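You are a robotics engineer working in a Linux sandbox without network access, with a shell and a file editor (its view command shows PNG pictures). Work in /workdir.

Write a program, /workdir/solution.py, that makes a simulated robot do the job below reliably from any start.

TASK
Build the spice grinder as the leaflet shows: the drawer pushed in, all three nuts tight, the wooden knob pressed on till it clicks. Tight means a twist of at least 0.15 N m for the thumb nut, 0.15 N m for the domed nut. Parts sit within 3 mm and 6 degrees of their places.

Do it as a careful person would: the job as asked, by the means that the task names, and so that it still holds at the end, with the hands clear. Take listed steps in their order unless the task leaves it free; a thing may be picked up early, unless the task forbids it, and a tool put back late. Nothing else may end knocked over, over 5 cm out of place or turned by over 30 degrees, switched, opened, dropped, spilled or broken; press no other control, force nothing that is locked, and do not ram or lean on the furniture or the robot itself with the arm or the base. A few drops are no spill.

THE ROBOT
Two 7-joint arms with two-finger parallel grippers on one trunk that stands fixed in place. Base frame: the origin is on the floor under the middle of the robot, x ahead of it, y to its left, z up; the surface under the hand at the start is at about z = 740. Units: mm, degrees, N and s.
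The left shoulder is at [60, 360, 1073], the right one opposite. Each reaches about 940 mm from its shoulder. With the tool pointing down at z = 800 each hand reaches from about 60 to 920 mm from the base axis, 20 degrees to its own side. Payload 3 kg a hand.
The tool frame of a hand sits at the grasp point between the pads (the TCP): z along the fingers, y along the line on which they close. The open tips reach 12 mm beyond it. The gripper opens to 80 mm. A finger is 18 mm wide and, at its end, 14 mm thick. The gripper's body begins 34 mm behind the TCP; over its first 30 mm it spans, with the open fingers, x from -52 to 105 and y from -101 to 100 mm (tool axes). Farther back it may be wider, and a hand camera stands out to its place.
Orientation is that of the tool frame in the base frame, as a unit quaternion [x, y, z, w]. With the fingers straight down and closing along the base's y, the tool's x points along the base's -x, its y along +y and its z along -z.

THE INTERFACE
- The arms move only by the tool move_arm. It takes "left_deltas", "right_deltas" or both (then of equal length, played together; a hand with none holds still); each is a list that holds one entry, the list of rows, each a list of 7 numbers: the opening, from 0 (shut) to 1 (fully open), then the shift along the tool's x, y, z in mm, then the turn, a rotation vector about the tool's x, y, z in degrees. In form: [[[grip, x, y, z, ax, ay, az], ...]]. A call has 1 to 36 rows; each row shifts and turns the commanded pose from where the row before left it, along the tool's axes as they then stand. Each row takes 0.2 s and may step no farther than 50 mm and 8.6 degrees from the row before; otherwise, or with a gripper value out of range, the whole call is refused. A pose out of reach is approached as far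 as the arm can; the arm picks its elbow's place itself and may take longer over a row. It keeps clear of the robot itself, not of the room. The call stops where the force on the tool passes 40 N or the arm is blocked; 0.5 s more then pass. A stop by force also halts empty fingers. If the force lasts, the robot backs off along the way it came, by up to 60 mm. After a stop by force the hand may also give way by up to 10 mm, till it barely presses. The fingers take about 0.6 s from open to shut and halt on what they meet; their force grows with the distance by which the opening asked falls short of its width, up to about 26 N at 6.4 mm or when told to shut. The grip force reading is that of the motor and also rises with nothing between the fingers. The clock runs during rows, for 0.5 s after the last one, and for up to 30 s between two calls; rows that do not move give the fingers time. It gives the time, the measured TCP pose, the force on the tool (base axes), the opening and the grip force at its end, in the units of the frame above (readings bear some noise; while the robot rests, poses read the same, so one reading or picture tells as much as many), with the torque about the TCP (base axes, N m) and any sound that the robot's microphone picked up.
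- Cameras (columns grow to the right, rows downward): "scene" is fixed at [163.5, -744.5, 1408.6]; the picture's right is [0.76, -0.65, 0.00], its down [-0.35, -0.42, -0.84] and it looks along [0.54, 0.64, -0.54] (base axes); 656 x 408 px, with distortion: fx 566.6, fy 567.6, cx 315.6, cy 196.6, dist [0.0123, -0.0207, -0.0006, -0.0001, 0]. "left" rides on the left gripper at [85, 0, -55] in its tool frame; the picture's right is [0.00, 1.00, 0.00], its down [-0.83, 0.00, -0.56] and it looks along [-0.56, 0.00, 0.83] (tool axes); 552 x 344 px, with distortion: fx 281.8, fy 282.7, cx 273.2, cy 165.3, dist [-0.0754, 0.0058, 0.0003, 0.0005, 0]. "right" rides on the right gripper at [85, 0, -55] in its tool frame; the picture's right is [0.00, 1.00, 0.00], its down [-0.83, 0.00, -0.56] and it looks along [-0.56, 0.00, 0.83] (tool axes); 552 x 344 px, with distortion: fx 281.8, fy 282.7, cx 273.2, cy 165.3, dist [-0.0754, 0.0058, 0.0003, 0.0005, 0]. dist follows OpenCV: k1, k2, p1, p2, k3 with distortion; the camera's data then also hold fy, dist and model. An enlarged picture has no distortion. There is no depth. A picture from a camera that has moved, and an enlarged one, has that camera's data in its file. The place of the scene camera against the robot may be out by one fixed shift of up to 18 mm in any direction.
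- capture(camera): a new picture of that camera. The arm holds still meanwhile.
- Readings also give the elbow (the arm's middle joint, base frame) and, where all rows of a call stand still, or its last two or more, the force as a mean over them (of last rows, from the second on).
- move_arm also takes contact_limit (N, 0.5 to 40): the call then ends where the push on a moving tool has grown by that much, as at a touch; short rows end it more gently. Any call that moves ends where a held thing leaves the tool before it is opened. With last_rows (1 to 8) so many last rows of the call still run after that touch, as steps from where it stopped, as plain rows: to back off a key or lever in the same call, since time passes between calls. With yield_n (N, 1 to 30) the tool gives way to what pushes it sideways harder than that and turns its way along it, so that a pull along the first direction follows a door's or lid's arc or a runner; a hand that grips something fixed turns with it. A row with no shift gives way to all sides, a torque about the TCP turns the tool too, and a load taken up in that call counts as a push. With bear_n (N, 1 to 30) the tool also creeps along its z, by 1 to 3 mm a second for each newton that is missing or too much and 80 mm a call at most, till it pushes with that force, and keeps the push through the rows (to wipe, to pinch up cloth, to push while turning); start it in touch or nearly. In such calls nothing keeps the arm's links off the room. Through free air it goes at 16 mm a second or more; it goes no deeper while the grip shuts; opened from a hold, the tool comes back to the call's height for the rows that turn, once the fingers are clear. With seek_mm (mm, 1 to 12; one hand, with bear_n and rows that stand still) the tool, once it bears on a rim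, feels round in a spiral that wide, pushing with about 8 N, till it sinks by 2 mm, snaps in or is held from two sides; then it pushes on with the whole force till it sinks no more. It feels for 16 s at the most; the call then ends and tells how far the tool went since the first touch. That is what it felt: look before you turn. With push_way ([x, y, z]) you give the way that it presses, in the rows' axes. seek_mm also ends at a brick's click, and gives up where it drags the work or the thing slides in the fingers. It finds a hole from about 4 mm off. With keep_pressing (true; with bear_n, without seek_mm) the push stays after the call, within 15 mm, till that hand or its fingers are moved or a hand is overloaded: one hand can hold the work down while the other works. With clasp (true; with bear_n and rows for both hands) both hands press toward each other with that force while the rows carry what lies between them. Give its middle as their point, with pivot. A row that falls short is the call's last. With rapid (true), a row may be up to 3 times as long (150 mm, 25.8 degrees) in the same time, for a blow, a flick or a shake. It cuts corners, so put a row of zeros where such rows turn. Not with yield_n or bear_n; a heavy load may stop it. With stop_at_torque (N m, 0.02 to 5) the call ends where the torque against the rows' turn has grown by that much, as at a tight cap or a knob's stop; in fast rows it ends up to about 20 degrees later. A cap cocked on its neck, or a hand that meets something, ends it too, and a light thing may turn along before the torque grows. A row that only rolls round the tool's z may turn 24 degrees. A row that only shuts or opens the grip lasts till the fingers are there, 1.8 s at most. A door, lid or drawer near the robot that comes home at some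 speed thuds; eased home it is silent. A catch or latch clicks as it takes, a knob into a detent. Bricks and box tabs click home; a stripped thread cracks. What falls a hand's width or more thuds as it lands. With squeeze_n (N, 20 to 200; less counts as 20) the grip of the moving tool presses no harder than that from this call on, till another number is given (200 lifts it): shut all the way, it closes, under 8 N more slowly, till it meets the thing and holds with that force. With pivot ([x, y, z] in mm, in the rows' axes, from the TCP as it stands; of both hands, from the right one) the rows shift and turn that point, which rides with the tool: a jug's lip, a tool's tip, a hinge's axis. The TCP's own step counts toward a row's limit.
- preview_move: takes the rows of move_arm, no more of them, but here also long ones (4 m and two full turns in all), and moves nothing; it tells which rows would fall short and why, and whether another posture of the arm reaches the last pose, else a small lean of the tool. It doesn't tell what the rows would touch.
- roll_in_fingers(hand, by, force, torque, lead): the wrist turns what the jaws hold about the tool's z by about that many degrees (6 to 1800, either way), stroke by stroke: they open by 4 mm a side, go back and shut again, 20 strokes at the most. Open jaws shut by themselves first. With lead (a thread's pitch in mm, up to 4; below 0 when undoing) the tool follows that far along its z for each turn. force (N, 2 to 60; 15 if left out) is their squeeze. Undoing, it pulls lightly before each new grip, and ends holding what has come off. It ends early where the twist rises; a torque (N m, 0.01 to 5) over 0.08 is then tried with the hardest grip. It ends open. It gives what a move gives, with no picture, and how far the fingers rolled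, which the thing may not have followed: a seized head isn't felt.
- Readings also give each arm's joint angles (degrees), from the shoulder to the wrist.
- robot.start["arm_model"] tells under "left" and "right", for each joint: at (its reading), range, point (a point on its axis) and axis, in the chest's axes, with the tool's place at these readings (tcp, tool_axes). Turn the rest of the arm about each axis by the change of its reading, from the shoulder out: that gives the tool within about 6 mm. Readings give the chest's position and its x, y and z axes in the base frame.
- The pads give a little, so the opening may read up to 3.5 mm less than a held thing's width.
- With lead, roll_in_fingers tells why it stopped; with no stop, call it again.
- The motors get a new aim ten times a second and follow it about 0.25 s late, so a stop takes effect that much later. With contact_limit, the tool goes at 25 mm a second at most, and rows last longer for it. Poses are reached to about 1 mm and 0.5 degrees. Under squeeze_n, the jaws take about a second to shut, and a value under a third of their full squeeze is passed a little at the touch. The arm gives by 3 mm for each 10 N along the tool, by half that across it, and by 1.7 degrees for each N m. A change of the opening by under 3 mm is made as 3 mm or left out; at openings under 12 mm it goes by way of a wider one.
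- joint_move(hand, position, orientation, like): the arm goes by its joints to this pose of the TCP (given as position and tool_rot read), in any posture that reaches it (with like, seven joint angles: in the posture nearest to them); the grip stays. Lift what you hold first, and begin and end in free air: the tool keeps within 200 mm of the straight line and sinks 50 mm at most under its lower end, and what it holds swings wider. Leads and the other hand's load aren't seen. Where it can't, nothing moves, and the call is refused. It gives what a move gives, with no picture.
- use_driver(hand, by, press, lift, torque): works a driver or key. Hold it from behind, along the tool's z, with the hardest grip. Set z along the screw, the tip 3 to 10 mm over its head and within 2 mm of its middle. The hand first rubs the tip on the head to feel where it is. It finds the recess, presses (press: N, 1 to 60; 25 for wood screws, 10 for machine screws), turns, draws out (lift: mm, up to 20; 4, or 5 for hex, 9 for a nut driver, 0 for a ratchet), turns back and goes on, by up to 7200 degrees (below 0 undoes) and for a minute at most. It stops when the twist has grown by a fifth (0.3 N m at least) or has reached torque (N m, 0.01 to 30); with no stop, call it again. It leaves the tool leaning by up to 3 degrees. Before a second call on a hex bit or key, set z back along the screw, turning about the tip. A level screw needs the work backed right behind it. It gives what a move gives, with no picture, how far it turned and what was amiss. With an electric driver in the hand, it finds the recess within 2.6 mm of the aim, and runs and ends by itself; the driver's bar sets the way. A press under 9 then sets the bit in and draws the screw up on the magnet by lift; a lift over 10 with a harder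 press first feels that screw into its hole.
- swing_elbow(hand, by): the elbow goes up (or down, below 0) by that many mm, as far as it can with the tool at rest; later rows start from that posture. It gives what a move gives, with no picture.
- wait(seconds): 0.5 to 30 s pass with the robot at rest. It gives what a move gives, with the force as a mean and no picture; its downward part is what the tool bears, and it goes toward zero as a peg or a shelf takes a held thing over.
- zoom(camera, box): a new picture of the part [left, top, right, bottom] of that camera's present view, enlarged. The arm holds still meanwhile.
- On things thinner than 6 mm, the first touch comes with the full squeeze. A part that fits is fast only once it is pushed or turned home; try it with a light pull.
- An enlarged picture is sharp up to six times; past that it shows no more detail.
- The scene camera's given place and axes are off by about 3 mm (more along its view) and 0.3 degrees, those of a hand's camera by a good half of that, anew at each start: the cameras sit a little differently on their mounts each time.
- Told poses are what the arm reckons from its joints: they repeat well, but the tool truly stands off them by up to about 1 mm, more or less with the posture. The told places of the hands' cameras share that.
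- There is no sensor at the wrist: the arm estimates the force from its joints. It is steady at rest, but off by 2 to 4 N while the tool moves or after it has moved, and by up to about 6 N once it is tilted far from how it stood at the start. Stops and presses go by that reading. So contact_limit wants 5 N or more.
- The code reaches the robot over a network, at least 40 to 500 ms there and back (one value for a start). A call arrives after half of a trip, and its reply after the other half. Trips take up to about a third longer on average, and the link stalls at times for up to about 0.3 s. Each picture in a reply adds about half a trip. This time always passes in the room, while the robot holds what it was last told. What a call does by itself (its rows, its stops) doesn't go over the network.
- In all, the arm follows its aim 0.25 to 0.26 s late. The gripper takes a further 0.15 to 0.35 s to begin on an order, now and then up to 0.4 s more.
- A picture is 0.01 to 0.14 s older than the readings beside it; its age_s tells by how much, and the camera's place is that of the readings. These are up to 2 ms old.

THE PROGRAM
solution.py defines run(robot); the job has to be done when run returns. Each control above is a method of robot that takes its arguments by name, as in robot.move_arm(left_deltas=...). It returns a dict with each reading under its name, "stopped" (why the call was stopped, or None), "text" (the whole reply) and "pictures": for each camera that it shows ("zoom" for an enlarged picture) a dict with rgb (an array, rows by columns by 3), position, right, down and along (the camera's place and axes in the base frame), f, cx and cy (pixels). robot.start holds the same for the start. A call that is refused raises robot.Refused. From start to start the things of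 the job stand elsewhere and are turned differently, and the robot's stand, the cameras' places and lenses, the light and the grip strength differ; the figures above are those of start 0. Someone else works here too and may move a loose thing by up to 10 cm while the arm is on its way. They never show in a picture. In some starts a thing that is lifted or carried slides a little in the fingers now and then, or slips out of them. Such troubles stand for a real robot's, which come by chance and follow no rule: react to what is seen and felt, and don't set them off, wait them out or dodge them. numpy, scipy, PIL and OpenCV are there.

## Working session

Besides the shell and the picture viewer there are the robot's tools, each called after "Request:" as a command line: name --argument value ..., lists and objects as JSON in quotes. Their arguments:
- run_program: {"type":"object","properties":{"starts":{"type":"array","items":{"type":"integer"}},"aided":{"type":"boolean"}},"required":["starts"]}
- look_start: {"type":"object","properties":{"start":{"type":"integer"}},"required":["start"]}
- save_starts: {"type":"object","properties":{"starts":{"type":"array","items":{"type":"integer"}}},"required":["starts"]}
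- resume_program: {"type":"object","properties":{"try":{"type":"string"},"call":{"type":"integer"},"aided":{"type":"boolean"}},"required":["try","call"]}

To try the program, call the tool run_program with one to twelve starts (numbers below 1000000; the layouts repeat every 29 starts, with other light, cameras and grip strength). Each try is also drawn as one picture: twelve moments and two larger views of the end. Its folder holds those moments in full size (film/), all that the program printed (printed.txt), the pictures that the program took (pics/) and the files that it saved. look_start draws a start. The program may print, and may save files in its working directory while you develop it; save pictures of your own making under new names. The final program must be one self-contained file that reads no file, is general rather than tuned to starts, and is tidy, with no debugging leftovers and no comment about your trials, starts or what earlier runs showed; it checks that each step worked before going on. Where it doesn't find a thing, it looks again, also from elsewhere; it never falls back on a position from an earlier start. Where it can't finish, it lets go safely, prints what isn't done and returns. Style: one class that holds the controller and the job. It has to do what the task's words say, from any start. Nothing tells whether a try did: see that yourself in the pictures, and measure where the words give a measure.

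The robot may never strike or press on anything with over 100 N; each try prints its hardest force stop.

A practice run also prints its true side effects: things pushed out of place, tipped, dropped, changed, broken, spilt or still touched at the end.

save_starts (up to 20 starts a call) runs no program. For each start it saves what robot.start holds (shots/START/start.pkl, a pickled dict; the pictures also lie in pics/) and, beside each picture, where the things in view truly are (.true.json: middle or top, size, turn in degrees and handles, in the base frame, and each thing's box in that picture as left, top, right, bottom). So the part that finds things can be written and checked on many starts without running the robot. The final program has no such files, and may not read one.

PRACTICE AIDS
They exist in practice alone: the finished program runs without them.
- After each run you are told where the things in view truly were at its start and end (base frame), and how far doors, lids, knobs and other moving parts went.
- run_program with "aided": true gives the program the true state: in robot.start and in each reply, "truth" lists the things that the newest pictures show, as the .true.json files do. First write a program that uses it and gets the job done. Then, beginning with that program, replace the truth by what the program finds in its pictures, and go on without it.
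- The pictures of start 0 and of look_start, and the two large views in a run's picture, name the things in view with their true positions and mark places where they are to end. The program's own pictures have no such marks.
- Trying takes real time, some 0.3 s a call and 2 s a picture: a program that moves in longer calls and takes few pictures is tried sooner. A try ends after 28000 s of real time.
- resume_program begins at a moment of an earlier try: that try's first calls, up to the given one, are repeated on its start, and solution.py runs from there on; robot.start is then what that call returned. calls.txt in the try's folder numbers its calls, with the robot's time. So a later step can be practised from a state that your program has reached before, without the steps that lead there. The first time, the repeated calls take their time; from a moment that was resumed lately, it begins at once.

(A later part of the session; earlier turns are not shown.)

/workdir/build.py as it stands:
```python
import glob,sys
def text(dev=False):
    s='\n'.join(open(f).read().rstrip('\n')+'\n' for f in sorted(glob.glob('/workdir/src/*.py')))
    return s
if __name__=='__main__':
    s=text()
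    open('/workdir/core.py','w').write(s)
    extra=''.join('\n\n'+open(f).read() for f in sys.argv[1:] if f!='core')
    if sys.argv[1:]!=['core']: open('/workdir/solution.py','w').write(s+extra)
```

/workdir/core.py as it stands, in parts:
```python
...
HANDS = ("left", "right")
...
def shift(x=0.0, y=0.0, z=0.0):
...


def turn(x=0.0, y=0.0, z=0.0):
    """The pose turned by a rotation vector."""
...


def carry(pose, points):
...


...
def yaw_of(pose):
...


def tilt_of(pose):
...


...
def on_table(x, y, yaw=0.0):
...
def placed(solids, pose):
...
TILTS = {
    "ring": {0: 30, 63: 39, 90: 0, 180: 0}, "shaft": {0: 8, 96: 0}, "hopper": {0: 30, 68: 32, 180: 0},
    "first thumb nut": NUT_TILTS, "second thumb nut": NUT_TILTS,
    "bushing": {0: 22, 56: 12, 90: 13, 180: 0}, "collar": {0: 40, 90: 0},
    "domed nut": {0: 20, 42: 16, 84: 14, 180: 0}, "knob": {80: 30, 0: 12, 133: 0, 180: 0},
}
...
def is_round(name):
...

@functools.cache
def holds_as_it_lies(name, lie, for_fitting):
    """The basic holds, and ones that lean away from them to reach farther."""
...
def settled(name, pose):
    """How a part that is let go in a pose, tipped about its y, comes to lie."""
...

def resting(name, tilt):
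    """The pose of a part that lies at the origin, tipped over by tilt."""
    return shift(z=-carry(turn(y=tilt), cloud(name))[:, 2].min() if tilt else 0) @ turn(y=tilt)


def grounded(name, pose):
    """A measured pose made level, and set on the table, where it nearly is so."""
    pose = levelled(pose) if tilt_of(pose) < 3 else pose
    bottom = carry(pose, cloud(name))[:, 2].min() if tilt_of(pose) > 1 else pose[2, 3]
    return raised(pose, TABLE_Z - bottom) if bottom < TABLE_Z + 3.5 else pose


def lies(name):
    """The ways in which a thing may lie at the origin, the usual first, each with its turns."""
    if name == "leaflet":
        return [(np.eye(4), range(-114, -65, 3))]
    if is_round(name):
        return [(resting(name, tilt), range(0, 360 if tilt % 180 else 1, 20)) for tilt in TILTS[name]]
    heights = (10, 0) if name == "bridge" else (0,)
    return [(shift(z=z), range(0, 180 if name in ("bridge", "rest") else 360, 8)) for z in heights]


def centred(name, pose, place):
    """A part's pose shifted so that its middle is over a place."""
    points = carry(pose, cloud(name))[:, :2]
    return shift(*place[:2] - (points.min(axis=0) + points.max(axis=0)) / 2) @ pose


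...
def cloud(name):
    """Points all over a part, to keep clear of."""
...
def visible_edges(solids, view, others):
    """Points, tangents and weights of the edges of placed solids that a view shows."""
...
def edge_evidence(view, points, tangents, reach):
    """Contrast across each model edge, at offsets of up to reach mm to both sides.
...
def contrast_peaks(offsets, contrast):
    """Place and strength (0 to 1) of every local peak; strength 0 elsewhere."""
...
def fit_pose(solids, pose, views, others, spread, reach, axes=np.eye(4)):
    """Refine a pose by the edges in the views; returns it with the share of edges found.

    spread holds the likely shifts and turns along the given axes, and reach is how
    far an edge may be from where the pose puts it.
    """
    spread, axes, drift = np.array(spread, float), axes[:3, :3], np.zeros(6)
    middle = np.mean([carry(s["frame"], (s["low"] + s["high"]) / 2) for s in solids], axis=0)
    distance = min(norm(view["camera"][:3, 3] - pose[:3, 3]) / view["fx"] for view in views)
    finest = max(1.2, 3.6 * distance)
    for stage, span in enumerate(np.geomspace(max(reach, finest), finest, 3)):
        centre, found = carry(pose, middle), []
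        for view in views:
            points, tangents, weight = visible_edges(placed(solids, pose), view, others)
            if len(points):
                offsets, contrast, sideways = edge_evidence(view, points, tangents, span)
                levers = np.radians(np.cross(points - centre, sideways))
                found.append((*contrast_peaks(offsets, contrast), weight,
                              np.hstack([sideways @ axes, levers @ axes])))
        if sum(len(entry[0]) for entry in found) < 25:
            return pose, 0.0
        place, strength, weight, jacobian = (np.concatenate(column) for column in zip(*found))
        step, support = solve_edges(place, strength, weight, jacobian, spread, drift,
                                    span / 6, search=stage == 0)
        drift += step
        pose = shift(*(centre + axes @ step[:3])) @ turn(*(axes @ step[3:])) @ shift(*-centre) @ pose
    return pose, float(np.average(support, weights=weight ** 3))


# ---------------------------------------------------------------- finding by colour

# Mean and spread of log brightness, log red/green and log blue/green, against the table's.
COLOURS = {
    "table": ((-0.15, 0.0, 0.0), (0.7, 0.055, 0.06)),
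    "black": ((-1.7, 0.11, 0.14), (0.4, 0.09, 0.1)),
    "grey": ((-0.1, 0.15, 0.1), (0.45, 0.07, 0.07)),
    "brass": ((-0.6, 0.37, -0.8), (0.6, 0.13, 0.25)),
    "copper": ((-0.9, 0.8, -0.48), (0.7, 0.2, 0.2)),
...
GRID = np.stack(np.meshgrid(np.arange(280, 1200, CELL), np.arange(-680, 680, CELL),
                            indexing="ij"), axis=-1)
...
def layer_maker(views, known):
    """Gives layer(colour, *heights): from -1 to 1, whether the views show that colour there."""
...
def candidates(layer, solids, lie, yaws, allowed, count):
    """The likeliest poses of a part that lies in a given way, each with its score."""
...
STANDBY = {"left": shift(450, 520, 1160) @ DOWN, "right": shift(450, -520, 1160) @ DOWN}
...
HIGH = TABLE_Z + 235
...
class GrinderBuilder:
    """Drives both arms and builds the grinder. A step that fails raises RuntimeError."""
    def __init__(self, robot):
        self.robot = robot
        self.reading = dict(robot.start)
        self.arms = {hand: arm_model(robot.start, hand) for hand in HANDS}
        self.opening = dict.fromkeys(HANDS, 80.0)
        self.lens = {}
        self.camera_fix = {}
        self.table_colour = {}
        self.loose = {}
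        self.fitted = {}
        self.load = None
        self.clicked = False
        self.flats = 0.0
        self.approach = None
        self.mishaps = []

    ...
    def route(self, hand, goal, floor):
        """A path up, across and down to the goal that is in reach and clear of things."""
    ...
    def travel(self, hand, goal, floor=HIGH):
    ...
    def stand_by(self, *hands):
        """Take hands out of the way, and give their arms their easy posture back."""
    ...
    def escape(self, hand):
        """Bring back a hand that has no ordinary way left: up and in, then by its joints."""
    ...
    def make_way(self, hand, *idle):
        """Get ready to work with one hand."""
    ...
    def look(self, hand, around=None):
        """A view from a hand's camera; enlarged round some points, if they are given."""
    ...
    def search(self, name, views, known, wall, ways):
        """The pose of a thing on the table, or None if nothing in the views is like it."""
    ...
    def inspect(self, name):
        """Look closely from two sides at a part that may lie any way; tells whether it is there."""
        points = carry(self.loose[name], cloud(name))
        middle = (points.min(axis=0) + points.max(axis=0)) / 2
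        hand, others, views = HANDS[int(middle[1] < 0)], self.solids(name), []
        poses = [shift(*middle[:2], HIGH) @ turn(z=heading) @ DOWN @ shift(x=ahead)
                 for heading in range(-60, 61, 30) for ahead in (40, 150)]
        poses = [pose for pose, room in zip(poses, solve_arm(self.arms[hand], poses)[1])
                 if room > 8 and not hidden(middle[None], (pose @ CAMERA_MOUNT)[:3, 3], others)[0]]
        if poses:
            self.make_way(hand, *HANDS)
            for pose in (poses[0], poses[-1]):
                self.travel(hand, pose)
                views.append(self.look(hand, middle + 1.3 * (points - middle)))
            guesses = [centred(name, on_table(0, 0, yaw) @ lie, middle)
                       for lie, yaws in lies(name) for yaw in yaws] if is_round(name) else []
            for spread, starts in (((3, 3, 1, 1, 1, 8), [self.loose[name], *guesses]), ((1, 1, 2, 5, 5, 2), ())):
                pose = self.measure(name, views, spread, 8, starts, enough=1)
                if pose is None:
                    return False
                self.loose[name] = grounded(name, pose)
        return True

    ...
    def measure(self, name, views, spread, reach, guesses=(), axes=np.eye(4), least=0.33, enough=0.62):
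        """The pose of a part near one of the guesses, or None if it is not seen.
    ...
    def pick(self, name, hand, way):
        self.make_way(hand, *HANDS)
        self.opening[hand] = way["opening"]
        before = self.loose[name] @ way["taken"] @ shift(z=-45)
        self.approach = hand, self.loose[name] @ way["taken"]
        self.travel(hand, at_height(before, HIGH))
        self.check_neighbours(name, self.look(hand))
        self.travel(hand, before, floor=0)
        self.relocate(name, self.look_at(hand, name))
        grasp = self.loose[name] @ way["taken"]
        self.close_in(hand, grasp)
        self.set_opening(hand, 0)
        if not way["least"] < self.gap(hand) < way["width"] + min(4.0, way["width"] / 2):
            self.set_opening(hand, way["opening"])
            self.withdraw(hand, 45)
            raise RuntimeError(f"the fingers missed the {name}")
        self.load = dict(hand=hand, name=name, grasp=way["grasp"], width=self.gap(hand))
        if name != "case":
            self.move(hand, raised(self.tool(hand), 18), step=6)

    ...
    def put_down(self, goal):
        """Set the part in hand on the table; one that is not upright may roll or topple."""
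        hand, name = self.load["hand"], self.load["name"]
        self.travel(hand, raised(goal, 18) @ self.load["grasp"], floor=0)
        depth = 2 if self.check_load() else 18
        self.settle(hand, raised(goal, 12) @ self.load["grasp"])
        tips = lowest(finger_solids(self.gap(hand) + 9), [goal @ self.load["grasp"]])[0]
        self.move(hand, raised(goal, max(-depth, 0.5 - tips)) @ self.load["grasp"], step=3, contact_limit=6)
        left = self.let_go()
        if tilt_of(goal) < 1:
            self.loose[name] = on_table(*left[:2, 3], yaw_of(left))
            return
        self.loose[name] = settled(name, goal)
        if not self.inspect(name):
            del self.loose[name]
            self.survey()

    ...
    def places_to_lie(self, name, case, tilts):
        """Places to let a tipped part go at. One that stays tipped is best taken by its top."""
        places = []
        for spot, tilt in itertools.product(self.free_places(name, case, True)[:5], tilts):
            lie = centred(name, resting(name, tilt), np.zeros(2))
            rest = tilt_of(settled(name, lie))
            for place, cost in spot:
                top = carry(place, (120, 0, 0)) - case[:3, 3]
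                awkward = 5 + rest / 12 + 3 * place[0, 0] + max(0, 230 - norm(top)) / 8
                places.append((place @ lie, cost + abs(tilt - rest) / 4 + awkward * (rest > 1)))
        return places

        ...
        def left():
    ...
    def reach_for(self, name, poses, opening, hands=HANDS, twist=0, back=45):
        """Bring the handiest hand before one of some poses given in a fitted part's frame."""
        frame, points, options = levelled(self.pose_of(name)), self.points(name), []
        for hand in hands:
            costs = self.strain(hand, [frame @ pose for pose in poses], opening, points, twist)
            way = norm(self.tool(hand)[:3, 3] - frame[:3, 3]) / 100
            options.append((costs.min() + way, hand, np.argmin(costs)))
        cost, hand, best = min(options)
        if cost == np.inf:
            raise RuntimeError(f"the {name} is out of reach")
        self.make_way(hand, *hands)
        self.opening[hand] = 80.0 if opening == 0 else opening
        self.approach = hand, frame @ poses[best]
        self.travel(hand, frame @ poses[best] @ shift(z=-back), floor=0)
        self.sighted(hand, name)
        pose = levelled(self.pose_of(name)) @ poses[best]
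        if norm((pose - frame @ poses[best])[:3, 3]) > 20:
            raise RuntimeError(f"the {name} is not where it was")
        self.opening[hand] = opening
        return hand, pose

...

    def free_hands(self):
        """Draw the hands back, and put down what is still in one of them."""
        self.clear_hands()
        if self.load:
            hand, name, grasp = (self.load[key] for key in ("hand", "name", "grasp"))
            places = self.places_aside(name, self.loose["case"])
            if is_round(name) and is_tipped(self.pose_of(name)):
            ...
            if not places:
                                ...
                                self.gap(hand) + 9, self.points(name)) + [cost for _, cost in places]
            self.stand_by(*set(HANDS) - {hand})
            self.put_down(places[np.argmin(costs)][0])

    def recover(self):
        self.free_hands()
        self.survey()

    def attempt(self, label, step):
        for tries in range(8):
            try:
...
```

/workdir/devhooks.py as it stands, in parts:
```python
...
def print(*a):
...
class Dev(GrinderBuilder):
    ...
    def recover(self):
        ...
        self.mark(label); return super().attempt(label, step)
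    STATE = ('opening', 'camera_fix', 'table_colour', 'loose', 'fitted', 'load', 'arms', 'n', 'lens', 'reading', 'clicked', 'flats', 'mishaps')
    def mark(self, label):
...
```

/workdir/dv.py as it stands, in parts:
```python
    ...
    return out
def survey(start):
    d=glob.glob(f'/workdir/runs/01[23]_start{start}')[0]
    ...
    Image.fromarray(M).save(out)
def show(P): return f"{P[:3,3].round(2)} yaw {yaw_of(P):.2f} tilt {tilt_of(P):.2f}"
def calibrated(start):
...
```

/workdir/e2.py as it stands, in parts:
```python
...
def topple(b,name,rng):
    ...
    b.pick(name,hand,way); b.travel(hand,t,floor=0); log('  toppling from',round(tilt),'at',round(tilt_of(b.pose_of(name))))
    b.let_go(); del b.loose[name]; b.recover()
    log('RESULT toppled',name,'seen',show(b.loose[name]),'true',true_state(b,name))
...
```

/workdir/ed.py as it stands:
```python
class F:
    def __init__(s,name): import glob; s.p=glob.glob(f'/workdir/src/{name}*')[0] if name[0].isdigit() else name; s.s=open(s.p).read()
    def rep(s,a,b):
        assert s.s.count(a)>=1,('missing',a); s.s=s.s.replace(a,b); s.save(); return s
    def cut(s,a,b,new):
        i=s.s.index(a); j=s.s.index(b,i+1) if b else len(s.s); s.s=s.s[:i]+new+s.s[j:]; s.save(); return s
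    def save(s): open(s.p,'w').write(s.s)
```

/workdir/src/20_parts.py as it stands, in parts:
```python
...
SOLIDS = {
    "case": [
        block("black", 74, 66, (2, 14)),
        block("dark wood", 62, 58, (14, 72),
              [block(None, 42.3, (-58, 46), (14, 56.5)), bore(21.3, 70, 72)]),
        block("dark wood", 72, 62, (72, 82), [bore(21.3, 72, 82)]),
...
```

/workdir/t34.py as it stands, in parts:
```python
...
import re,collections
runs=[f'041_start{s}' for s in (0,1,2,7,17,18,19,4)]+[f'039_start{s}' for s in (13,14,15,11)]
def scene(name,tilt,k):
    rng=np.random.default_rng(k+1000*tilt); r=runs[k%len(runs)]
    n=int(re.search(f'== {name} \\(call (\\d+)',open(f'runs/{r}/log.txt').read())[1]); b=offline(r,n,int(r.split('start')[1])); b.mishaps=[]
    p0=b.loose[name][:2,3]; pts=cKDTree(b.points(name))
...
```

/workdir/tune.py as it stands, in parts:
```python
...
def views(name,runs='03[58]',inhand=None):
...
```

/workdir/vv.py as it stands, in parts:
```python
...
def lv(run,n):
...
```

View /workdir/m1.png

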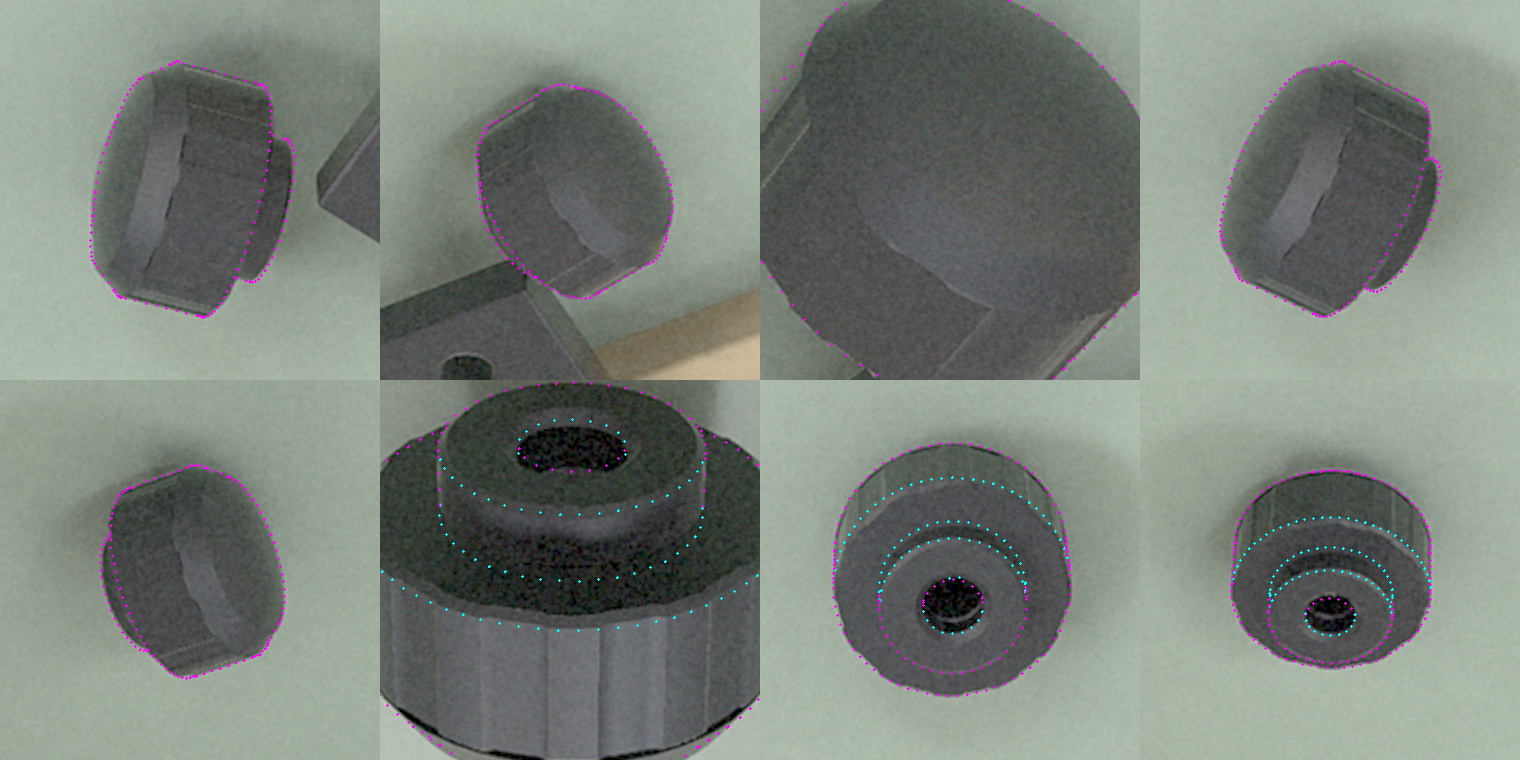

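```bash
cd /workdir && cat > t38.py <<'EOF'
from vv import *
import re
def pairs(run):
    for log in sorted(glob.glob(f'runs/{run}*/log.txt')):
        r=log.split('/')[1]; L=open(log).read()
        ms=re.findall(r'see #(\d+) ([a-z ]+): \w+ q.*true-err.* tilt (\d+)',L); seen=set()
        for n,name,t in ms:
            n=int(n)
            if (n,name) in seen or not is_round(name): continue
            seen.add((n,name)); v=lv(r,n)
            if abs(v['tool'][2,3]-HIGH)<3 and v['load'] is None and os.path.exists(f'runs/{r}/v{n-2:04}.pkl') and name in v['poses'] and name not in v['fitted']:
                yield r,n,name,int(t),[lv(r,n-2),v]
if __name__=='__main__':
  for r,n,name,t,V in pairs(sys.argv[1]):
    v=V[1]; others=[s for m,Q in v['poses'].items() if m!=name for s in placed(SOLIDS[m],Q)]
    T=min(v['truth']['thumb nut' if 'thumb' in name else name],key=lambda t:norm(v['poses'][name][:2,3]-t['centre'][:2])); res=[]; t0=time.time()
    for lie,yaws in lies(name):
        for yaw in yaws:
            g=centred(name,on_table(0,0,yaw)@lie,np.array(T['centre']))
            fits=[fit_pose(SOLIDS[name],g,[w],others,(3,3,.5,1,1,8),8) for w in V]
            res.append((round(np.mean([q for _,q in fits]),2),round(tilt_of(lie)),yaw))
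    res.sort(reverse=True); print(r,n,name,'true',t,res[:5],f'{time.time()-t0:.1f}s',flush=True)
EOF
OMP_NUM_THREADS=1 python t38.py 043 > a.txt & OMP_NUM_THREADS=1 python t38.py 04[12] > b.txt; wait; cat a.txt b.txt | sed 's/np.float64//g'
```

```text
043_start1 78 bushing true 90 [((0.79), 90, 60), ((0.79), 90, 40), ((0.56), 90, 20), ((0.47), 90, 220), ((0.29), 90, 0)] 2.8s
043_start3 95 first thumb nut true 0 [((0.73), 0, 0), ((0.49), 48, 180), ((0.46), 48, 200), ((0.43), 48, 120), ((0.41), 180, 0)] 1.9s
043_start3 151 domed nut true 84 [((0.67), 84, 200), ((0.65), 84, 180), ((0.44), 42, 320), ((0.43), 42, 340), ((0.43), 42, 300)] 1.8s
043_start3 175 domed nut true 84 [((0.66), 84, 180), ((0.47), 84, 200), ((0.46), 84, 160), ((0.43), 84, 0), ((0.41), 42, 300)] 1.9s
043_start3 193 domed nut true 180 [((0.84), 0, 0), ((0.71), 180, 0), ((0.58), 42, 220), ((0.57), 42, 120), ((0.55), 42, 180)] 1.9s
043_start3 211 domed nut true 180 [((0.84), 0, 0), ((0.73), 180, 0), ((0.59), 42, 220), ((0.58), 42, 180), ((0.55), 42, 120)] 1.9s
043_start3 250 shaft true 96 [((0.34), 96, 140), ((0.24), 96, 120), ((0.22), 96, 320), ((0.22), 96, 300), ((0.2), 96, 340)] 0.8s
043_start3 283 shaft true 96 [((0.36), 96, 140), ((0.27), 96, 120), ((0.22), 96, 300), ((0.21), 0, 0), ((0.2), 96, 340)] 0.9s
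043_start3 302 shaft true 96 [((0.39), 96, 140), ((0.24), 96, 300), ((0.23), 96, 120), ((0.21), 96, 320), ((0.2), 96, 340)] 0.8s
043_start4 82 shaft true 96 [((0.53), 96, 280), ((0.26), 96, 100), ((0.19), 96, 260), ((0.18), 96, 80), ((0.15), 96, 300)] 0.7s
043_start4 113 shaft true 96 [((0.55), 96, 280), ((0.2), 96, 100), ((0.18), 96, 260), ((0.18), 96, 80), ((0.14), 96, 300)] 0.7s
043_start5 76 ring true 0 [((0.63), 0, 0), ((0.23), 63, 160), ((0.22), 63, 100), ((0.21), 63, 140), ((0.21), 63, 80)] 3.0s
043_start5 94 ring true 0 [((0.64), 0, 0), ((0.22), 63, 160), ((0.22), 63, 100), ((0.21), 63, 140), ((0.21), 63, 80)] 3.2s
043_start5 112 ring true 0 [((0.63), 0, 0), ((0.23), 63, 160), ((0.23), 63, 80), ((0.22), 63, 100), ((0.21), 63, 140)] 3.1s
043_start5 148 hopper true 0 [((0.59), 0, 0), ((0.22), 68, 60), ((0.2), 68, 140), ((0.2), 68, 40), ((0.18), 68, 200)] 1.3s
043_start5 183 hopper true 0 [((0.57), 0, 0), ((0.22), 68, 60), ((0.2), 68, 140), ((0.19), 68, 40), ((0.18), 68, 220)] 1.3s
043_start5 243 second thumb nut true 0 [((0.75), 0, 0), ((0.45), 48, 200), ((0.45), 48, 180), ((0.41), 48, 120), ((0.39), 180, 0)] 2.0s
041_start0 337 bushing true 0 [((0.85), 0, 0), ((0.42), 90, 60), ((0.41), 180, 0), ((0.38), 90, 80), ((0.37), 56, 180)] 2.6s
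041_start11 44 bushing true 0 [((0.88), 0, 0), ((0.42), 180, 0), ((0.4), 90, 60), ((0.39), 56, 120), ((0.38), 56, 180)] 2.7s
041_start11 143 ring true 180 [((0.62), 180, 0), ((0.22), 0, 0), ((0.18), 63, 220), ((0.17), 90, 60), ((0.17), 63, 200)] 3.2s
041_start16 108 ring true 0 [((0.79), 0, 0), ((0.25), 63, 140), ((0.24), 63, 160), ((0.24), 63, 80), ((0.23), 180, 0)] 3.2s
041_start16 280 second thumb nut true 0 [((0.76), 0, 0), ((0.46), 48, 200), ((0.44), 180, 0), ((0.44), 48, 180), ((0.4), 48, 220)] 1.9s
041_start16 312 second thumb nut true 90 [((0.59), 90, 100), ((0.57), 90, 120), ((0.51), 90, 300), ((0.41), 90, 280), ((0.41), 48, 160)] 1.8s
041_start17 500 knob true 79 [((0.66), 80, 100), ((0.66), 80, 80), ((0.32), 133, 80), ((0.29), 133, 60), ((0.26), 133, 40)] 1.6s
041_start2 555 knob true 80 [((0.67), 80, 120), ((0.67), 80, 100), ((0.42), 80, 140), ((0.3), 133, 120), ((0.3), 133, 100)] 1.8s
042_start11 164 ring true 0 [((0.68), 0, 0), ((0.22), 180, 0), ((0.22), 63, 180), ((0.21), 63, 160), ((0.21), 63, 100)] 3.1s
042_start11 182 ring true 0 [((0.72), 0, 0), ((0.23), 63, 140), ((0.23), 63, 80), ((0.22), 63, 160), ((0.22), 63, 100)] 3.1s
```

```bash
cd /workdir && cat > t39.py <<'EOF'
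from t38 import *
def tally(solids,view,others):
    points,tangents,w=visible_edges(solids,view,others)
    if not len(points): return np.zeros(0),w
    place,strength=contrast_peaks(*edge_evidence(view,points,tangents,1.5)[:2])
    return (strength*np.exp(-0.5*(place/0.25)**2)).max(axis=1),w
def extra():
    for s in (0,1,2,4,7,17,18,19):
        r=f'041_start{s}'; L=open(f'runs/{r}/log.txt').read()
        m=re.search(r' pick domed nut.*\n.*see #(\d+) domed',L)
        if m: yield r,int(m[1]),'domed nut',0,[lv(r,m[1])]*2
import itertools
for r,n,name,t,V in (pairs('043') if sys.argv[1]=='a' else itertools.chain(extra(),pairs('041'))):
    v=V[1]; others=[s for m,Q in v['poses'].items() if m!=name for s in placed(SOLIDS[m],Q)]
    if name in('ring','hopper','shaft'): continue
    T=min(v['truth']['thumb nut' if 'thumb' in name else name],key=lambda t:norm(v['poses'][name][:2,3]-t['centre'][:2])); res=[]; t0=time.time()
    for lie,yaws in lies(name):
        for yaw in yaws:
            g=centred(name,on_table(0,0,yaw)@lie,np.array(T['centre']))
            fits=[fit_pose(SOLIDS[name],g,[w],others,(3,3,.5,1,1,8),8) for w in V]
            s,w=(np.concatenate(c) for c in zip(*[tally(placed(SOLIDS[name],P),w,others) for (P,_),w in zip(fits,V)]))
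            res.append((int((s-.3).sum()),int(((s-.3)*w).sum()),float(round(np.mean([q for _,q in fits]),2)),round(tilt_of(lie)),yaw))
    res.sort(reverse=True); print(r,n,name,'true',t,res[:4],flush=True)
EOF
OMP_NUM_THREADS=1 python t39.py a > a.txt & OMP_NUM_THREADS=1 python t39.py b > b.txt; wait; cat a.txt b.txt
```

```text
043_start1 78 bushing true 90 [(223, 193, 0.79, 90, 40), (222, 193, 0.79, 90, 60), (140, 120, 0.56, 90, 20), (89, 73, 0.47, 90, 220)]
043_start3 95 first thumb nut true 0 [(142, 115, 0.73, 0, 0), (49, 49, 0.41, 180, 0), (35, 43, 0.49, 48, 180), (32, 39, 0.46, 48, 200)]
043_start3 151 domed nut true 84 [(108, 108, 0.67, 84, 200), (108, 108, 0.65, 84, 180), (42, 42, 0.43, 42, 340), (40, 40, 0.44, 42, 320)]
043_start3 175 domed nut true 84 [(106, 106, 0.66, 84, 180), (58, 58, 0.47, 84, 200), (56, 56, 0.46, 84, 160), (49, 47, 0.43, 84, 0)]
043_start3 193 domed nut true 180 [(168, 145, 0.71, 180, 0), (114, 114, 0.84, 0, 0), (71, 71, 0.55, 42, 180), (70, 67, 0.5, 84, 60)]
043_start3 211 domed nut true 180 [(173, 149, 0.73, 180, 0), (115, 115, 0.84, 0, 0), (76, 76, 0.58, 42, 180), (70, 70, 0.59, 42, 220)]
043_start5 243 second thumb nut true 0 [(141, 116, 0.75, 0, 0), (29, 37, 0.39, 180, 0), (24, 36, 0.45, 48, 200), (24, 36, 0.45, 48, 180)]
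041_start0 18 domed nut true 0 [(115, 115, 0.83, 0, 0), (103, 93, 0.56, 180, 0), (40, 40, 0.48, 42, 200), (37, 37, 0.47, 84, 200)]
041_start1 18 domed nut true 0 [(0, 0, 0.0, 180, 0), (0, 0, 0.0, 84, 340), (0, 0, 0.0, 84, 320), (0, 0, 0.0, 84, 300)]
041_start2 18 domed nut true 0 [(107, 107, 0.76, 0, 0), (82, 82, 0.65, 42, 200), (71, 71, 0.55, 42, 160), (68, 69, 0.5, 180, 0)]
041_start4 383 domed nut true 0 [(109, 109, 0.77, 0, 0), (85, 85, 0.66, 42, 200), (79, 78, 0.55, 180, 0), (77, 77, 0.58, 42, 160)]
041_start7 36 domed nut true 0 [(124, 124, 0.82, 0, 0), (66, 69, 0.54, 180, 0), (53, 53, 0.51, 84, 140), (52, 52, 0.51, 84, 120)]
041_start17 396 domed nut true 0 [(114, 114, 0.82, 0, 0), (89, 85, 0.56, 180, 0), (72, 72, 0.57, 42, 160), (67, 67, 0.64, 42, 200)]
041_start18 385 domed nut true 0 [(107, 107, 0.76, 0, 0), (93, 93, 0.68, 42, 200), (84, 84, 0.67, 42, 160), (68, 69, 0.52, 180, 0)]
041_start19 382 domed nut true 0 [(112, 112, 0.79, 0, 0), (70, 70, 0.62, 42, 160), (60, 60, 0.58, 84, 180), (59, 62, 0.49, 180, 0)]
041_start0 337 bushing true 0 [(238, 196, 0.85, 0, 0), (25, 43, 0.41, 180, 0), (20, 41, 0.42, 90, 60), (10, 29, 0.37, 56, 180)]
041_start11 44 bushing true 0 [(234, 197, 0.88, 0, 0), (45, 57, 0.42, 180, 0), (19, 39, 0.4, 90, 60), (19, 35, 0.38, 56, 180)]
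041_start16 280 second thumb nut true 0 [(147, 117, 0.76, 0, 0), (55, 53, 0.44, 180, 0), (30, 38, 0.46, 48, 200), (28, 37, 0.44, 48, 180)]
041_start16 312 second thumb nut true 90 [(98, 84, 0.57, 90, 120), (97, 84, 0.59, 90, 100), (65, 63, 0.51, 90, 300), (42, 41, 0.41, 90, 280)]
041_start17 500 knob true 79 [(128, 113, 0.66, 80, 100), (127, 112, 0.66, 80, 80), (0, 8, 0.32, 133, 80), (-1, 4, 0.29, 133, 60)]
041_start2 555 knob true 80 [(137, 119, 0.67, 80, 100), (136, 119, 0.67, 80, 120), (38, 41, 0.42, 80, 140), (-6, 3, 0.3, 133, 100)]
```

```bash
cd /workdir && grep -n "see.*ring" runs/043_start5/log.txt | cut -c1-220; grep -n "see.*shaft" runs/043_start[35]/log.txt | cut -c1-220; python vv.py 043_start5 74 76 names=ring w=500
```

```text
18:  see #45 ring: OK q0.81 c0.61 [679.78  -9.72 739.32] y0.00 t0.06 moved(tool) [-0.34 -0.09  0.66] [-0.03  0.02 -0.04] true-err [ 0.77 -0.72 -0.93] yaw 70.0 tilt 0
24:  see #76 ring: FAIL q0.33 c0.58 [ 519.79 -313.83  740.55] y0.02 t0.17 moved(tool) [ 1.94 -0.44 -0.56] [-0.17 -0.01 -0.02] true-err [-1.24  1.16  0.3 ] yaw -108.0 tilt 0
25:  see #94 ring: FAIL q0.20 c0.59 [ 520.79 -314.47  740.53] y0.05 t0.21 moved(tool) [ 0.87 -0.05 -0.52] [-0.2  -0.03 -0.05] true-err [-0.24  0.51  0.28] yaw -108.0 tilt 0
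28:  see #112 ring: OK q0.39 c0.51 [ 520.12 -314.63  741.19] y-0.05 t0.38 moved(tool) [ 0.87 -1.26 -1.19] [-0.38 -0.01  0.05] true-err [-0.94  0.33  0.94] yaw -108.0 tilt 0
29:  see #112 ring: OK q0.40 c0.51 [ 520.09 -314.58  741.3 ] y-0.05 t0.53 moved(tool) [ 0.06 -0.01 -1.3 ] [-0.52  0.09  0.  ] true-err [-0.99  0.35  1.05] yaw -108.0 tilt 0
runs/043_start3/log.txt:80:  see #217 shaft: OK q0.49 c0.59 [768.08 185.21 740.46] y0.03 t0.11 moved(tool) [-0.28  0.76 -0.83] [-0.02 -0.11 -0.02] true-err [0.13 1.13 0.96] yaw -70.0 tilt 0
runs/043_start3/log.txt:85:  see #250 shaft: FAIL q0.16 c0.60 [434.81 462.4  752.39] y-57.57 t83.74 moved(tool) [ 93.38 -13.27  -0.45] [  -0.46   -0.33 -161.85] true-err [11.26 -9.81  9.  ] yaw -92.0 tilt 96
runs/043_start3/log.txt:89:  see #283 shaft: FAIL q0.17 c0.62 [495.22 387.53 752.11] y144.31 t84.41 moved(tool) [0.29 3.55 0.33] [-0.2  -0.39 -5.73] true-err [  2.58 -11.59   8.13] yaw -92.0 tilt 96
runs/043_start3/log.txt:91:  see #302 shaft: FAIL q0.21 c0.62 [417.65 453.63 752.29] y-44.51 t84.09 moved(tool) [-3.2  -9.56  0.23] [-0.01 -0.01 -5.2 ] true-err [  3.17 -11.3    8.59] yaw -92.0 tilt 96
runs/043_start5/log.txt:82:  see #249 shaft: OK q0.60 c0.74 [850.08 282.46 739.55] y-0.01 t0.04 moved(tool) [-1.32  1.68  2.31] [ 0.    0.04 -0.  ] true-err [3.12 0.45 0.05] yaw -86.0 tilt 0
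```

View /workdir/m1.png

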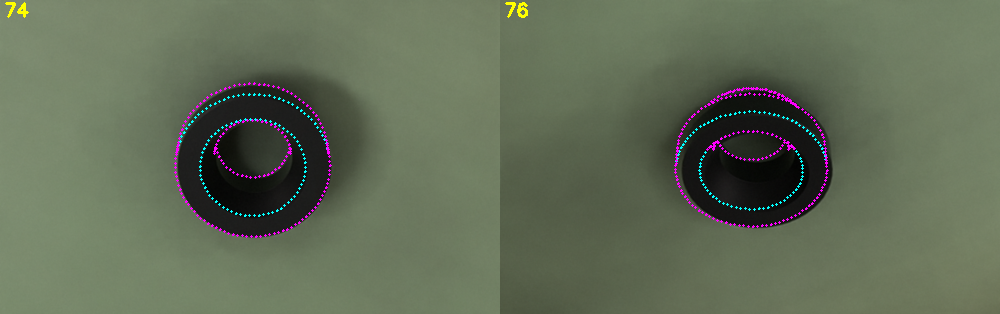

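```bash
cd /workdir && cat > p2.py <<'EOF'
from ed import F
f=F('30')
f.rep('''    return pose, float(np.average(support, weights=weight ** 3))
''','''    return pose, float(np.average(support, weights=weight ** 3))


def edge_tally(solids, view, others):
    """The edges of placed solids that a view bears out, less those that it does not."""
    points, tangents, weight = visible_edges(solids, view, others)
    if not len(points):
        return 0.0
    place, strength = contrast_peaks(*edge_evidence(view, points, tangents, 1.5)[:2])
    return weight @ ((strength * np.exp(-8 * place ** 2)).max(axis=1) - 0.33)
''')
f=F('25')
f.rep('''        return [(resting(name, tilt), range(0, 360 if tilt % 180 else 1, 20)) for tilt in TILTS[name]]''',
'''        step = 8 if name == "shaft" else 20
        return [(resting(name, tilt), range(0, 360 if tilt % 180 else 1, step)) for tilt in TILTS[name]]''')
f.cut('def resting(','def grounded(','''def resting(name, tilt):
    """The pose of a round part that lies with its middle over the origin, tipped by tilt."""
    x, _, z = carry(turn(y=tilt), cloud(name)).T
    return shift(-(x.min() + x.max()) / 2, 0, -z.min()) @ turn(y=tilt) if tilt else np.eye(4)


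''')
f.cut('def centred(','@functools.cache\ndef cloud','')
f=F('70')
f.rep('lie = centred(name, resting(name, tilt), np.zeros(2))','lie = resting(name, tilt)')
f=F('60')
f.cut('''        if poses:
            self.make_way(hand, *HANDS)''','    def survey(','''        if not poses:
            return True
        self.make_way(hand, *HANDS)
        for pose in (poses[0], poses[-1]):
            self.travel(hand, pose)
            views.append(self.look(hand, middle + (points - middle) * (1 + 40 / np.ptp(points, axis=0).max())))
        pose = self.likeliest_lie(name, views, middle) if is_round(name) else self.loose[name]
        for spread in ((3, 3, 1, 1, 1, 4), (1, 1, 2, 5, 5, 2)):
            pose = fit_pose(SOLIDS[name], pose, views, others, spread, 8)[0]
        self.loose[name] = grounded(name, pose)
        return any(self.measure(name, [view], (2, 2, 1, 1, 1, 2), 6) is not None for view in views)

    def likeliest_lie(self, name, views, middle):
        """Try every way in which a round part may lie near a place, against each view by itself."""
        solids, others, options = SOLIDS[name], self.solids(name), []
        layer, near = layer_maker(views, others), norm(GRID - middle[:2], axis=-1) < 30
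        for lie, yaw in [(lie, yaw) for lie, yaws in lies(name) for yaw in yaws]:
            (_, pose), tally = candidates(layer, solids, lie, [yaw], near, 1)[0], 0.0
            for view in views:
                pose = fit_pose(solids, pose, [view], others, (3, 3, 0.5, 1, 1, 8), 8)[0]
                tally += edge_tally(placed(solids, pose), view, others)
            options.append((tally, pose))
        return max(options, key=lambda option: option[0])[1]

''')
f=F('70')
f.cut('''            self.opening[hand] = 80.0
            try:
                self.route(hand, STANDBY[hand], HIGH)''','    def free_hands(','''            self.opening[hand] = 80.0
            try:
                self.stand_by(hand)
            except RuntimeError:
                self.escape(hand)

''')
f.rep('''            self.stand_by(*set(HANDS) - {hand})
''','')
f=F('dv.py')
f.rep("def show(P)","def centred(name,pose,place):\n    points=carry(pose,cloud(name))[:,:2]\n    return shift(*place[:2]-(points.min(axis=0)+points.max(axis=0))/2)@pose\ndef show(P)")
EOF
python p2.py; cat > t40.py <<'EOF'
from t38 import *
for r,n,name,t,V in itertools.chain(*[pairs(a) for a in sys.argv[1:]]):
    v=V[1]; b=GrinderBuilder.__new__(GrinderBuilder); b.loose=dict(v['poses']); b.fitted={}; b.load=None
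    T=min(v['truth']['thumb nut' if 'thumb' in name else name],key=lambda t:norm(v['poses'][name][:2,3]-t['centre'][:2])); t0=time.time()
    p=carry(b.loose[name],cloud(name)); mid=(p.min(0)+p.max(0))/2
    P=b.likeliest_lie(name,V,mid); t1=tilt_of(P)
    for spread in ((3, 3, 1, 1, 1, 4), (1, 1, 2, 5, 5, 2)): P=fit_pose(SOLIDS[name],P,V,b.solids(name),spread,8)[0]
    b.loose[name]=P=grounded(name,P); p=carry(P,cloud(name))
    print(r,n,name,'true',t,f'seen {t1:.0f} {tilt_of(P):.1f} yaw {np.degrees(np.arctan2(P[1,2],P[0,2])):.0f}',((p.min(0)+p.max(0))/2-T['centre']).round(),[round(fit_pose(SOLIDS[name],P,[w],b.solids(name),(2,2,1,1,1,2),6)[1],2) for w in V],f'{time.time()-t0:.1f}s',flush=True)
EOF
python -c "import dv"; OMP_NUM_THREADS=1 python t40.py 043 > a.txt 2>&1 & OMP_NUM_THREADS=1 python t40.py 041 042 > b.txt 2>&1; wait; cat a.txt b.txt
```

```text
043_start1 78 bushing true 90 seen 90 90.0 yaw 45 [ 2.  1. -0.] [0.8, 0.79] 6.3s
043_start3 95 first thumb nut true 0 seen 1 0.0 yaw 0 [ 1. -1.  0.] [0.69, 0.78] 5.1s
043_start3 151 domed nut true 84 seen 84 83.7 yaw -167 [ 1. -1.  1.] [0.66, 0.69] 5.3s
043_start3 175 domed nut true 84 seen 85 84.3 yaw 180 [ 1. -1.  1.] [0.69, 0.69] 5.0s
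043_start3 193 domed nut true 180 seen 180 177.0 yaw 175 [-1. -0.  1.] [0.65, 0.71] 4.7s
043_start3 211 domed nut true 180 seen 180 178.8 yaw 173 [-0. -0.  1.] [0.71, 0.74] 4.8s
043_start3 250 shaft true 96 seen 96 95.6 yaw 135 [ 5. -3.  4.] [0.42, 0.42] 5.8s
043_start3 283 shaft true 96 seen 97 96.9 yaw 134 [ 4. -2.  5.] [0.45, 0.5] 5.9s
043_start3 302 shaft true 96 seen 97 94.5 yaw 136 [ 5. -1.  4.] [0.52, 0.43] 6.1s
043_start4 82 shaft true 96 seen 96 95.9 yaw -83 [-5.  0.  5.] [0.51, 0.61] 6.0s
043_start4 113 shaft true 96 seen 96 95.4 yaw -83 [-5. -0.  5.] [0.52, 0.59] 5.9s
043_start5 76 ring true 0 seen 0 0.0 yaw 0 [-1.  1. -0.] [0.74, 0.67] 8.7s
043_start5 94 ring true 0 seen 0 0.0 yaw 0 [-1.  1. -0.] [0.76, 0.64] 8.1s
043_start5 112 ring true 0 seen 0 0.0 yaw 0 [-1.  0. -0.] [0.74, 0.66] 8.4s
043_start5 148 hopper true 0 seen 0 0.0 yaw 0 [0. 2. 0.] [0.58, 0.6] 5.2s
043_start5 183 hopper true 0 seen 0 0.0 yaw 0 [1. 1. 0.] [0.59, 0.54] 5.3s
043_start5 243 second thumb nut true 0 seen 1 0.0 yaw 0 [ 1. -1.  0.] [0.74, 0.76] 5.3s
041_start0 337 bushing true 0 seen 0 0.0 yaw 0 [-0. -1.  0.] [0.86, 0.87] 6.9s
041_start11 44 bushing true 0 seen 0 0.0 yaw 0 [-0.  0.  0.] [0.87, 0.88] 6.4s
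041_start11 143 ring true 180 seen 180 179.3 yaw 31 [ 0. -0.  0.] [0.65, 0.63] 8.2s
041_start16 108 ring true 0 seen 0 0.0 yaw 0 [-0.  0. -0.] [0.83, 0.79] 8.0s
041_start16 280 second thumb nut true 0 seen 0 0.0 yaw 0 [-1.  1.  0.] [0.75, 0.77] 4.9s
041_start16 312 second thumb nut true 90 seen 90 90.6 yaw 113 [-1. -0.  1.] [0.61, 0.57] 5.1s
041_start17 500 knob true 79 seen 79 78.2 yaw 92 [-0.  2.  2.] [0.69, 0.63] 5.2s
041_start2 555 knob true 80 seen 80 79.5 yaw 118 [-1.  0.  2.] [0.72, 0.65] 5.3s
042_start11 164 ring true 0 seen 0 0.0 yaw 0 [ 0.  0. -0.] [0.75, 0.72] 8.3s
042_start11 182 ring true 0 seen 0 0.0 yaw 0 [ 1. -0. -0.] [0.79, 0.72] 8.9s
```

```bash
cd /workdir && cat > p3.py <<'EOF'
from ed import F
f=F('60')
f.rep('''    def likeliest_lie(''','''    def review(self, name):
        """Make sure how a part lies; if it is gone from its place, search for it."""
        if not self.inspect(name):
            del self.loose[name]
            self.survey()

    def likeliest_lie(''')
f.rep('''        self.approach = None
        self.mishaps = []''','''        self.wanted = None
        self.approach = None
        self.mishaps = []''')
f=F('70')
f.rep('''        if tilt_of(goal) < 1:
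            self.loose[name] = on_table(*left[:2, 3], yaw_of(left))
            return
        self.loose[name] = settled(name, goal)
        if not self.inspect(name):
            del self.loose[name]
            self.survey()''','''        if tilt_of(goal) < 1:
            self.loose[name] = on_table(*left[:2, 3], yaw_of(left))
        else:
            self.loose[name] = settled(name, goal)
            self.review(name)''')
f.rep('''        self.approach = hand, self.loose[name] @ way["taken"]
''','''        self.wanted, self.approach = name, (hand, self.loose[name] @ way["taken"])
''')
f.rep('''        self.free_hands()
        self.survey()
''','''        self.free_hands()
        self.survey()
        if self.wanted in self.loose and self.wanted in TILTS:
            self.review(self.wanted)
''')
f=F('devhooks.py')
f.rep("'flats', 'mishaps')","'flats', 'mishaps', 'wanted')")
f=F('e2.py')
f.rep("del b.loose[name]; b.recover()","del b.loose[name]; b.wanted=None; b.recover()")
EOF
python p3.py; python build.py devhooks.py e2.py
```

```text
(no output)
```

Request:
run_program --starts '[1,4,5,10]' --aided true

```text
start 1: the program ran to its end; ended at 608 s after 314 calls; force stops 0; side effects: none; picture: runs/044_start1/film.png
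truly, at the start (base frame, mm): spice grinder case middle [707.0, 21.0, 813.0], turned -96.0 degrees; grinder drawer middle [674.0, 173.0, 762.0], turned -89.0 degrees; grinding ring middle [474.0, 0.0, 751.0], turned 90.0 degrees; cone shaft middle [759.0, 292.0, 791.0], turned -108.0 degrees; copper hopper middle [505.0, 264.0, 761.0], turned 15.0 degrees; iron bridge middle [729.0, -166.0, 754.0], turned -102.0 degrees; white bushing middle [835.0, 12.0, 747.0], turned -68.0 degrees; notched collar middle [745.0, -362.0, 744.0], turned 55.0 degrees; red crank middle [596.0, -285.0, 752.0], turned 74.0 degrees; thumb nut middle [529.0, -314.0, 747.0], turned 17.0 degrees; thumb nut middle [579.0, -118.0, 747.0], turned 94.0 degrees; domed nut middle [546.0, 50.0, 749.0], turned 24.0 degrees; wooden knob middle [504.0, -146.0, 754.0], turned -142.0 degrees; grinder parts rest middle [702.0, -160.0, 745.0], turned -102.0 degrees; leaflet middle [909.0, -348.0, 873.0], turned -90.0 degrees
truly, at the end (base frame, mm): spice grinder case middle [623.0, 1.0, 813.0], turned -162.0 degrees; grinder drawer middle [674.0, 173.0, 762.0], turned -89.0 degrees; grinding ring middle [438.0, 54.0, 751.0], turned 16.0 degrees; cone shaft middle [479.0, -380.0, 791.0], turned 10.0 degrees; copper hopper middle [512.0, 368.0, 761.0], turned -130.0 degrees; iron bridge middle [729.0, -166.0, 754.0], turned -102.0 degrees; notched collar middle [745.0, -362.0, 744.0], turned 55.0 degrees; red crank middle [596.0, -285.0, 752.0], turned 74.0 degrees; thumb nut middle [743.0, -436.0, 747.0], turned -112.0 degrees; thumb nut middle [479.0, -240.0, 747.0], turned 94.0 degrees; domed nut middle [441.0, 100.0, 749.0], turned 23.0 degrees; wooden knob middle [504.0, -146.0, 754.0],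 turned -142.0 degrees

start 4: the program ran to its end; ended at 693 s after 328 calls; force stops 0; side effects: none; picture: runs/044_start4/film.png
truly, at the start (base frame, mm): spice grinder case middle [828.0, 62.0, 813.0], turned -23.0 degrees; grinder drawer middle [602.0, 101.0, 762.0], turned -106.0 degrees; grinding ring middle [766.0, -79.0, 751.0], turned 175.0 degrees; cone shaft middle [783.0, 221.0, 791.0], turned -101.0 degrees; copper hopper middle [660.0, 252.0, 761.0], turned -158.0 degrees; iron bridge middle [733.0, -284.0, 754.0], turned -110.0 degrees; white bushing middle [445.0, 95.0, 747.0], turned 152.0 degrees; notched collar middle [560.0, -285.0, 744.0], turned -103.0 degrees; red crank middle [621.0, -462.0, 752.0], turned 129.0 degrees; thumb nut middle [514.0, -140.0, 747.0], turned 179.0 degrees; thumb nut middle [732.0, -174.0, 747.0], turned 62.0 degrees; domed nut middle [563.0, -48.0, 749.0], turned -19.0 degrees; wooden knob middle [447.0, -191.0, 754.0], turned -63.0 degrees; grinder parts rest middle [707.0, -275.0, 745.0], turned -110.0 degrees
truly, at the end (base frame, mm): spice grinder case middle [684.0, 58.0, 813.0], turned -87.0 degrees; grinder drawer middle [481.0, 359.0, 762.0], turned -136.0 degrees; grinding ring middle [458.0, -277.0, 751.0], turned 124.0 degrees; cone shaft middle [681.0, 421.0, 791.0], turned -103.0 degrees; copper hopper middle [660.0, 252.0, 761.0], turned -158.0 degrees; iron bridge middle [733.0, -284.0, 754.0], turned -110.0 degrees; white bushing middle [445.0, 95.0, 747.0], turned 152.0 degrees; notched collar middle [560.0, -285.0, 744.0], turned -103.0 degrees; red crank middle [621.0, -462.0, 752.0], turned 129.0 degrees; thumb nut middle [514.0, -140.0, 747.0], turned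 179.0 degrees; thumb nut middle [676.0, -416.0, 747.0], turned 112.0 degrees; domed nut middle [563.0, -48.0, 749.0], turned -19.0 degrees; wooden knob middle [463.0, -433.0, 759.0], turned 55.0 degrees; grinder parts rest middle [707.0, -275.0, 745.0], turned -110.0 degrees

start 5: the program ran to its end; ended at 751 s after 363 calls; force stops 0; side effects: none; picture: runs/044_start5/film.png
truly, at the start (base frame, mm): spice grinder case middle [454.0, 95.0, 813.0], turned 7.0 degrees; grinder drawer middle [708.0, 167.0, 762.0], turned -71.0 degrees; grinding ring middle [679.0, -9.0, 751.0], turned 70.0 degrees; cone shaft middle [847.0, 282.0, 791.0], turned -86.0 degrees; copper hopper middle [572.0, 435.0, 761.0], turned 156.0 degrees; iron bridge middle [740.0, -136.0, 754.0], turned -81.0 degrees; white bushing middle [504.0, -167.0, 747.0], turned 141.0 degrees; notched collar middle [600.0, -30.0, 744.0], turned -132.0 degrees; red crank middle [463.0, -61.0, 752.0], turned -158.0 degrees; thumb nut middle [766.0, -15.0, 747.0], turned -141.0 degrees; thumb nut middle [739.0, -284.0, 747.0], turned -145.0 degrees; domed nut middle [585.0, -123.0, 749.0], turned 70.0 degrees; wooden knob middle [670.0, -254.0, 754.0], turned -31.0 degrees; grinder parts rest middle [712.0, -140.0, 745.0], turned -81.0 degrees; leaflet middle [944.0, -284.0, 873.0], turned -75.0 degrees
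truly, at the end (base frame, mm): spice grinder case middle [558.0, 101.0, 813.0], turned -58.0 degrees; grinder drawer middle [740.0, 179.0, 762.0], turned -75.0 degrees; grinding ring middle [460.0, -250.0, 751.0], turned 65.0 degrees; cone shaft middle [563.0, 364.0, 749.0], turned -92.0 degrees; copper hopper middle [753.0, 459.0, 761.0], turned 36.0 degrees; iron bridge middle [740.0, -136.0, 754.0], turned -81.0 degrees; white bushing middle [504.0, -167.0, 747.0], turned 141.0 degrees; notched collar middle [600.0, -30.0, 744.0], turned -132.0 degrees; thumb nut middle [667.0, -434.0, 747.0], turned -82.0 degrees; thumb nut middle [739.0, -284.0, 747.0], turned -145.0 degrees; domed nut middle [585.0, -123.0, 749.0], turned 70.0 degrees; wooden knob middle [670.0, -254.0, 754.0], turned -31.0 degrees; leaflet middle [944.0, -284.0, 873.0], turned -75.0 degrees

start 10: the program ran to its end; ended at 1001 s after 427 calls; force stops 0; side effects: none; picture: runs/044_start10/film.png
truly, at the start (base frame, mm): spice grinder case middle [661.0, -20.0, 813.0], turned 76.0 degrees; grinder drawer middle [512.0, 222.0, 762.0], turned 19.0 degrees; grinding ring middle [794.0, -32.0, 751.0], turned -107.0 degrees; cone shaft middle [694.0, 117.0, 791.0], turned -75.0 degrees; copper hopper middle [681.0, 301.0, 761.0], turned 91.0 degrees; iron bridge middle [736.0, -300.0, 754.0], turned -90.0 degrees; white bushing middle [674.0, -219.0, 747.0], turned -160.0 degrees; notched collar middle [578.0, -158.0, 744.0], turned -107.0 degrees; red crank middle [548.0, -239.0, 752.0], turned 0.0 degrees; thumb nut middle [517.0, 78.0, 747.0], turned -150.0 degrees; thumb nut middle [676.0, -146.0, 747.0], turned 56.0 degrees; domed nut middle [819.0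, -242.0, 749.0], turned 24.0 degrees; wooden knob middle [612.0, -300.0, 754.0], turned 149.0 degrees; grinder parts rest middle [708.0, -300.0, 745.0], turned -90.0 degrees
truly, at the end (base frame, mm): spice grinder case middle [619.0, 4.0, 813.0], turned -3.0 degrees; grinding ring middle [516.0, -345.0, 751.0], turned 45.0 degrees; cone shaft middle [662.0, 161.0, 791.0], turned -143.0 degrees; iron bridge middle [736.0, -298.0, 754.0], turned -90.0 degrees; white bushing middle [674.0, -219.0, 747.0], turned -160.0 degrees; notched collar middle [578.0, -158.0, 744.0], turned -107.0 degrees; red crank middle [548.0, -239.0, 752.0], turned 0.0 degrees; thumb nut middle [410.0, -270.0, 747.0], turned -22.0 degrees; thumb nut middle [427.0, -214.0, 747.0], turned 167.0 degrees; domed nut middle [819.0, -242.0, 749.0], turned 24.0 degrees; wooden knob middle [612.0, -300.0, 754.0], turned 149.0 degrees
case: the second thumb nut slipped out of the fingers
right shaft: the shaft slipped out of the fingers
```

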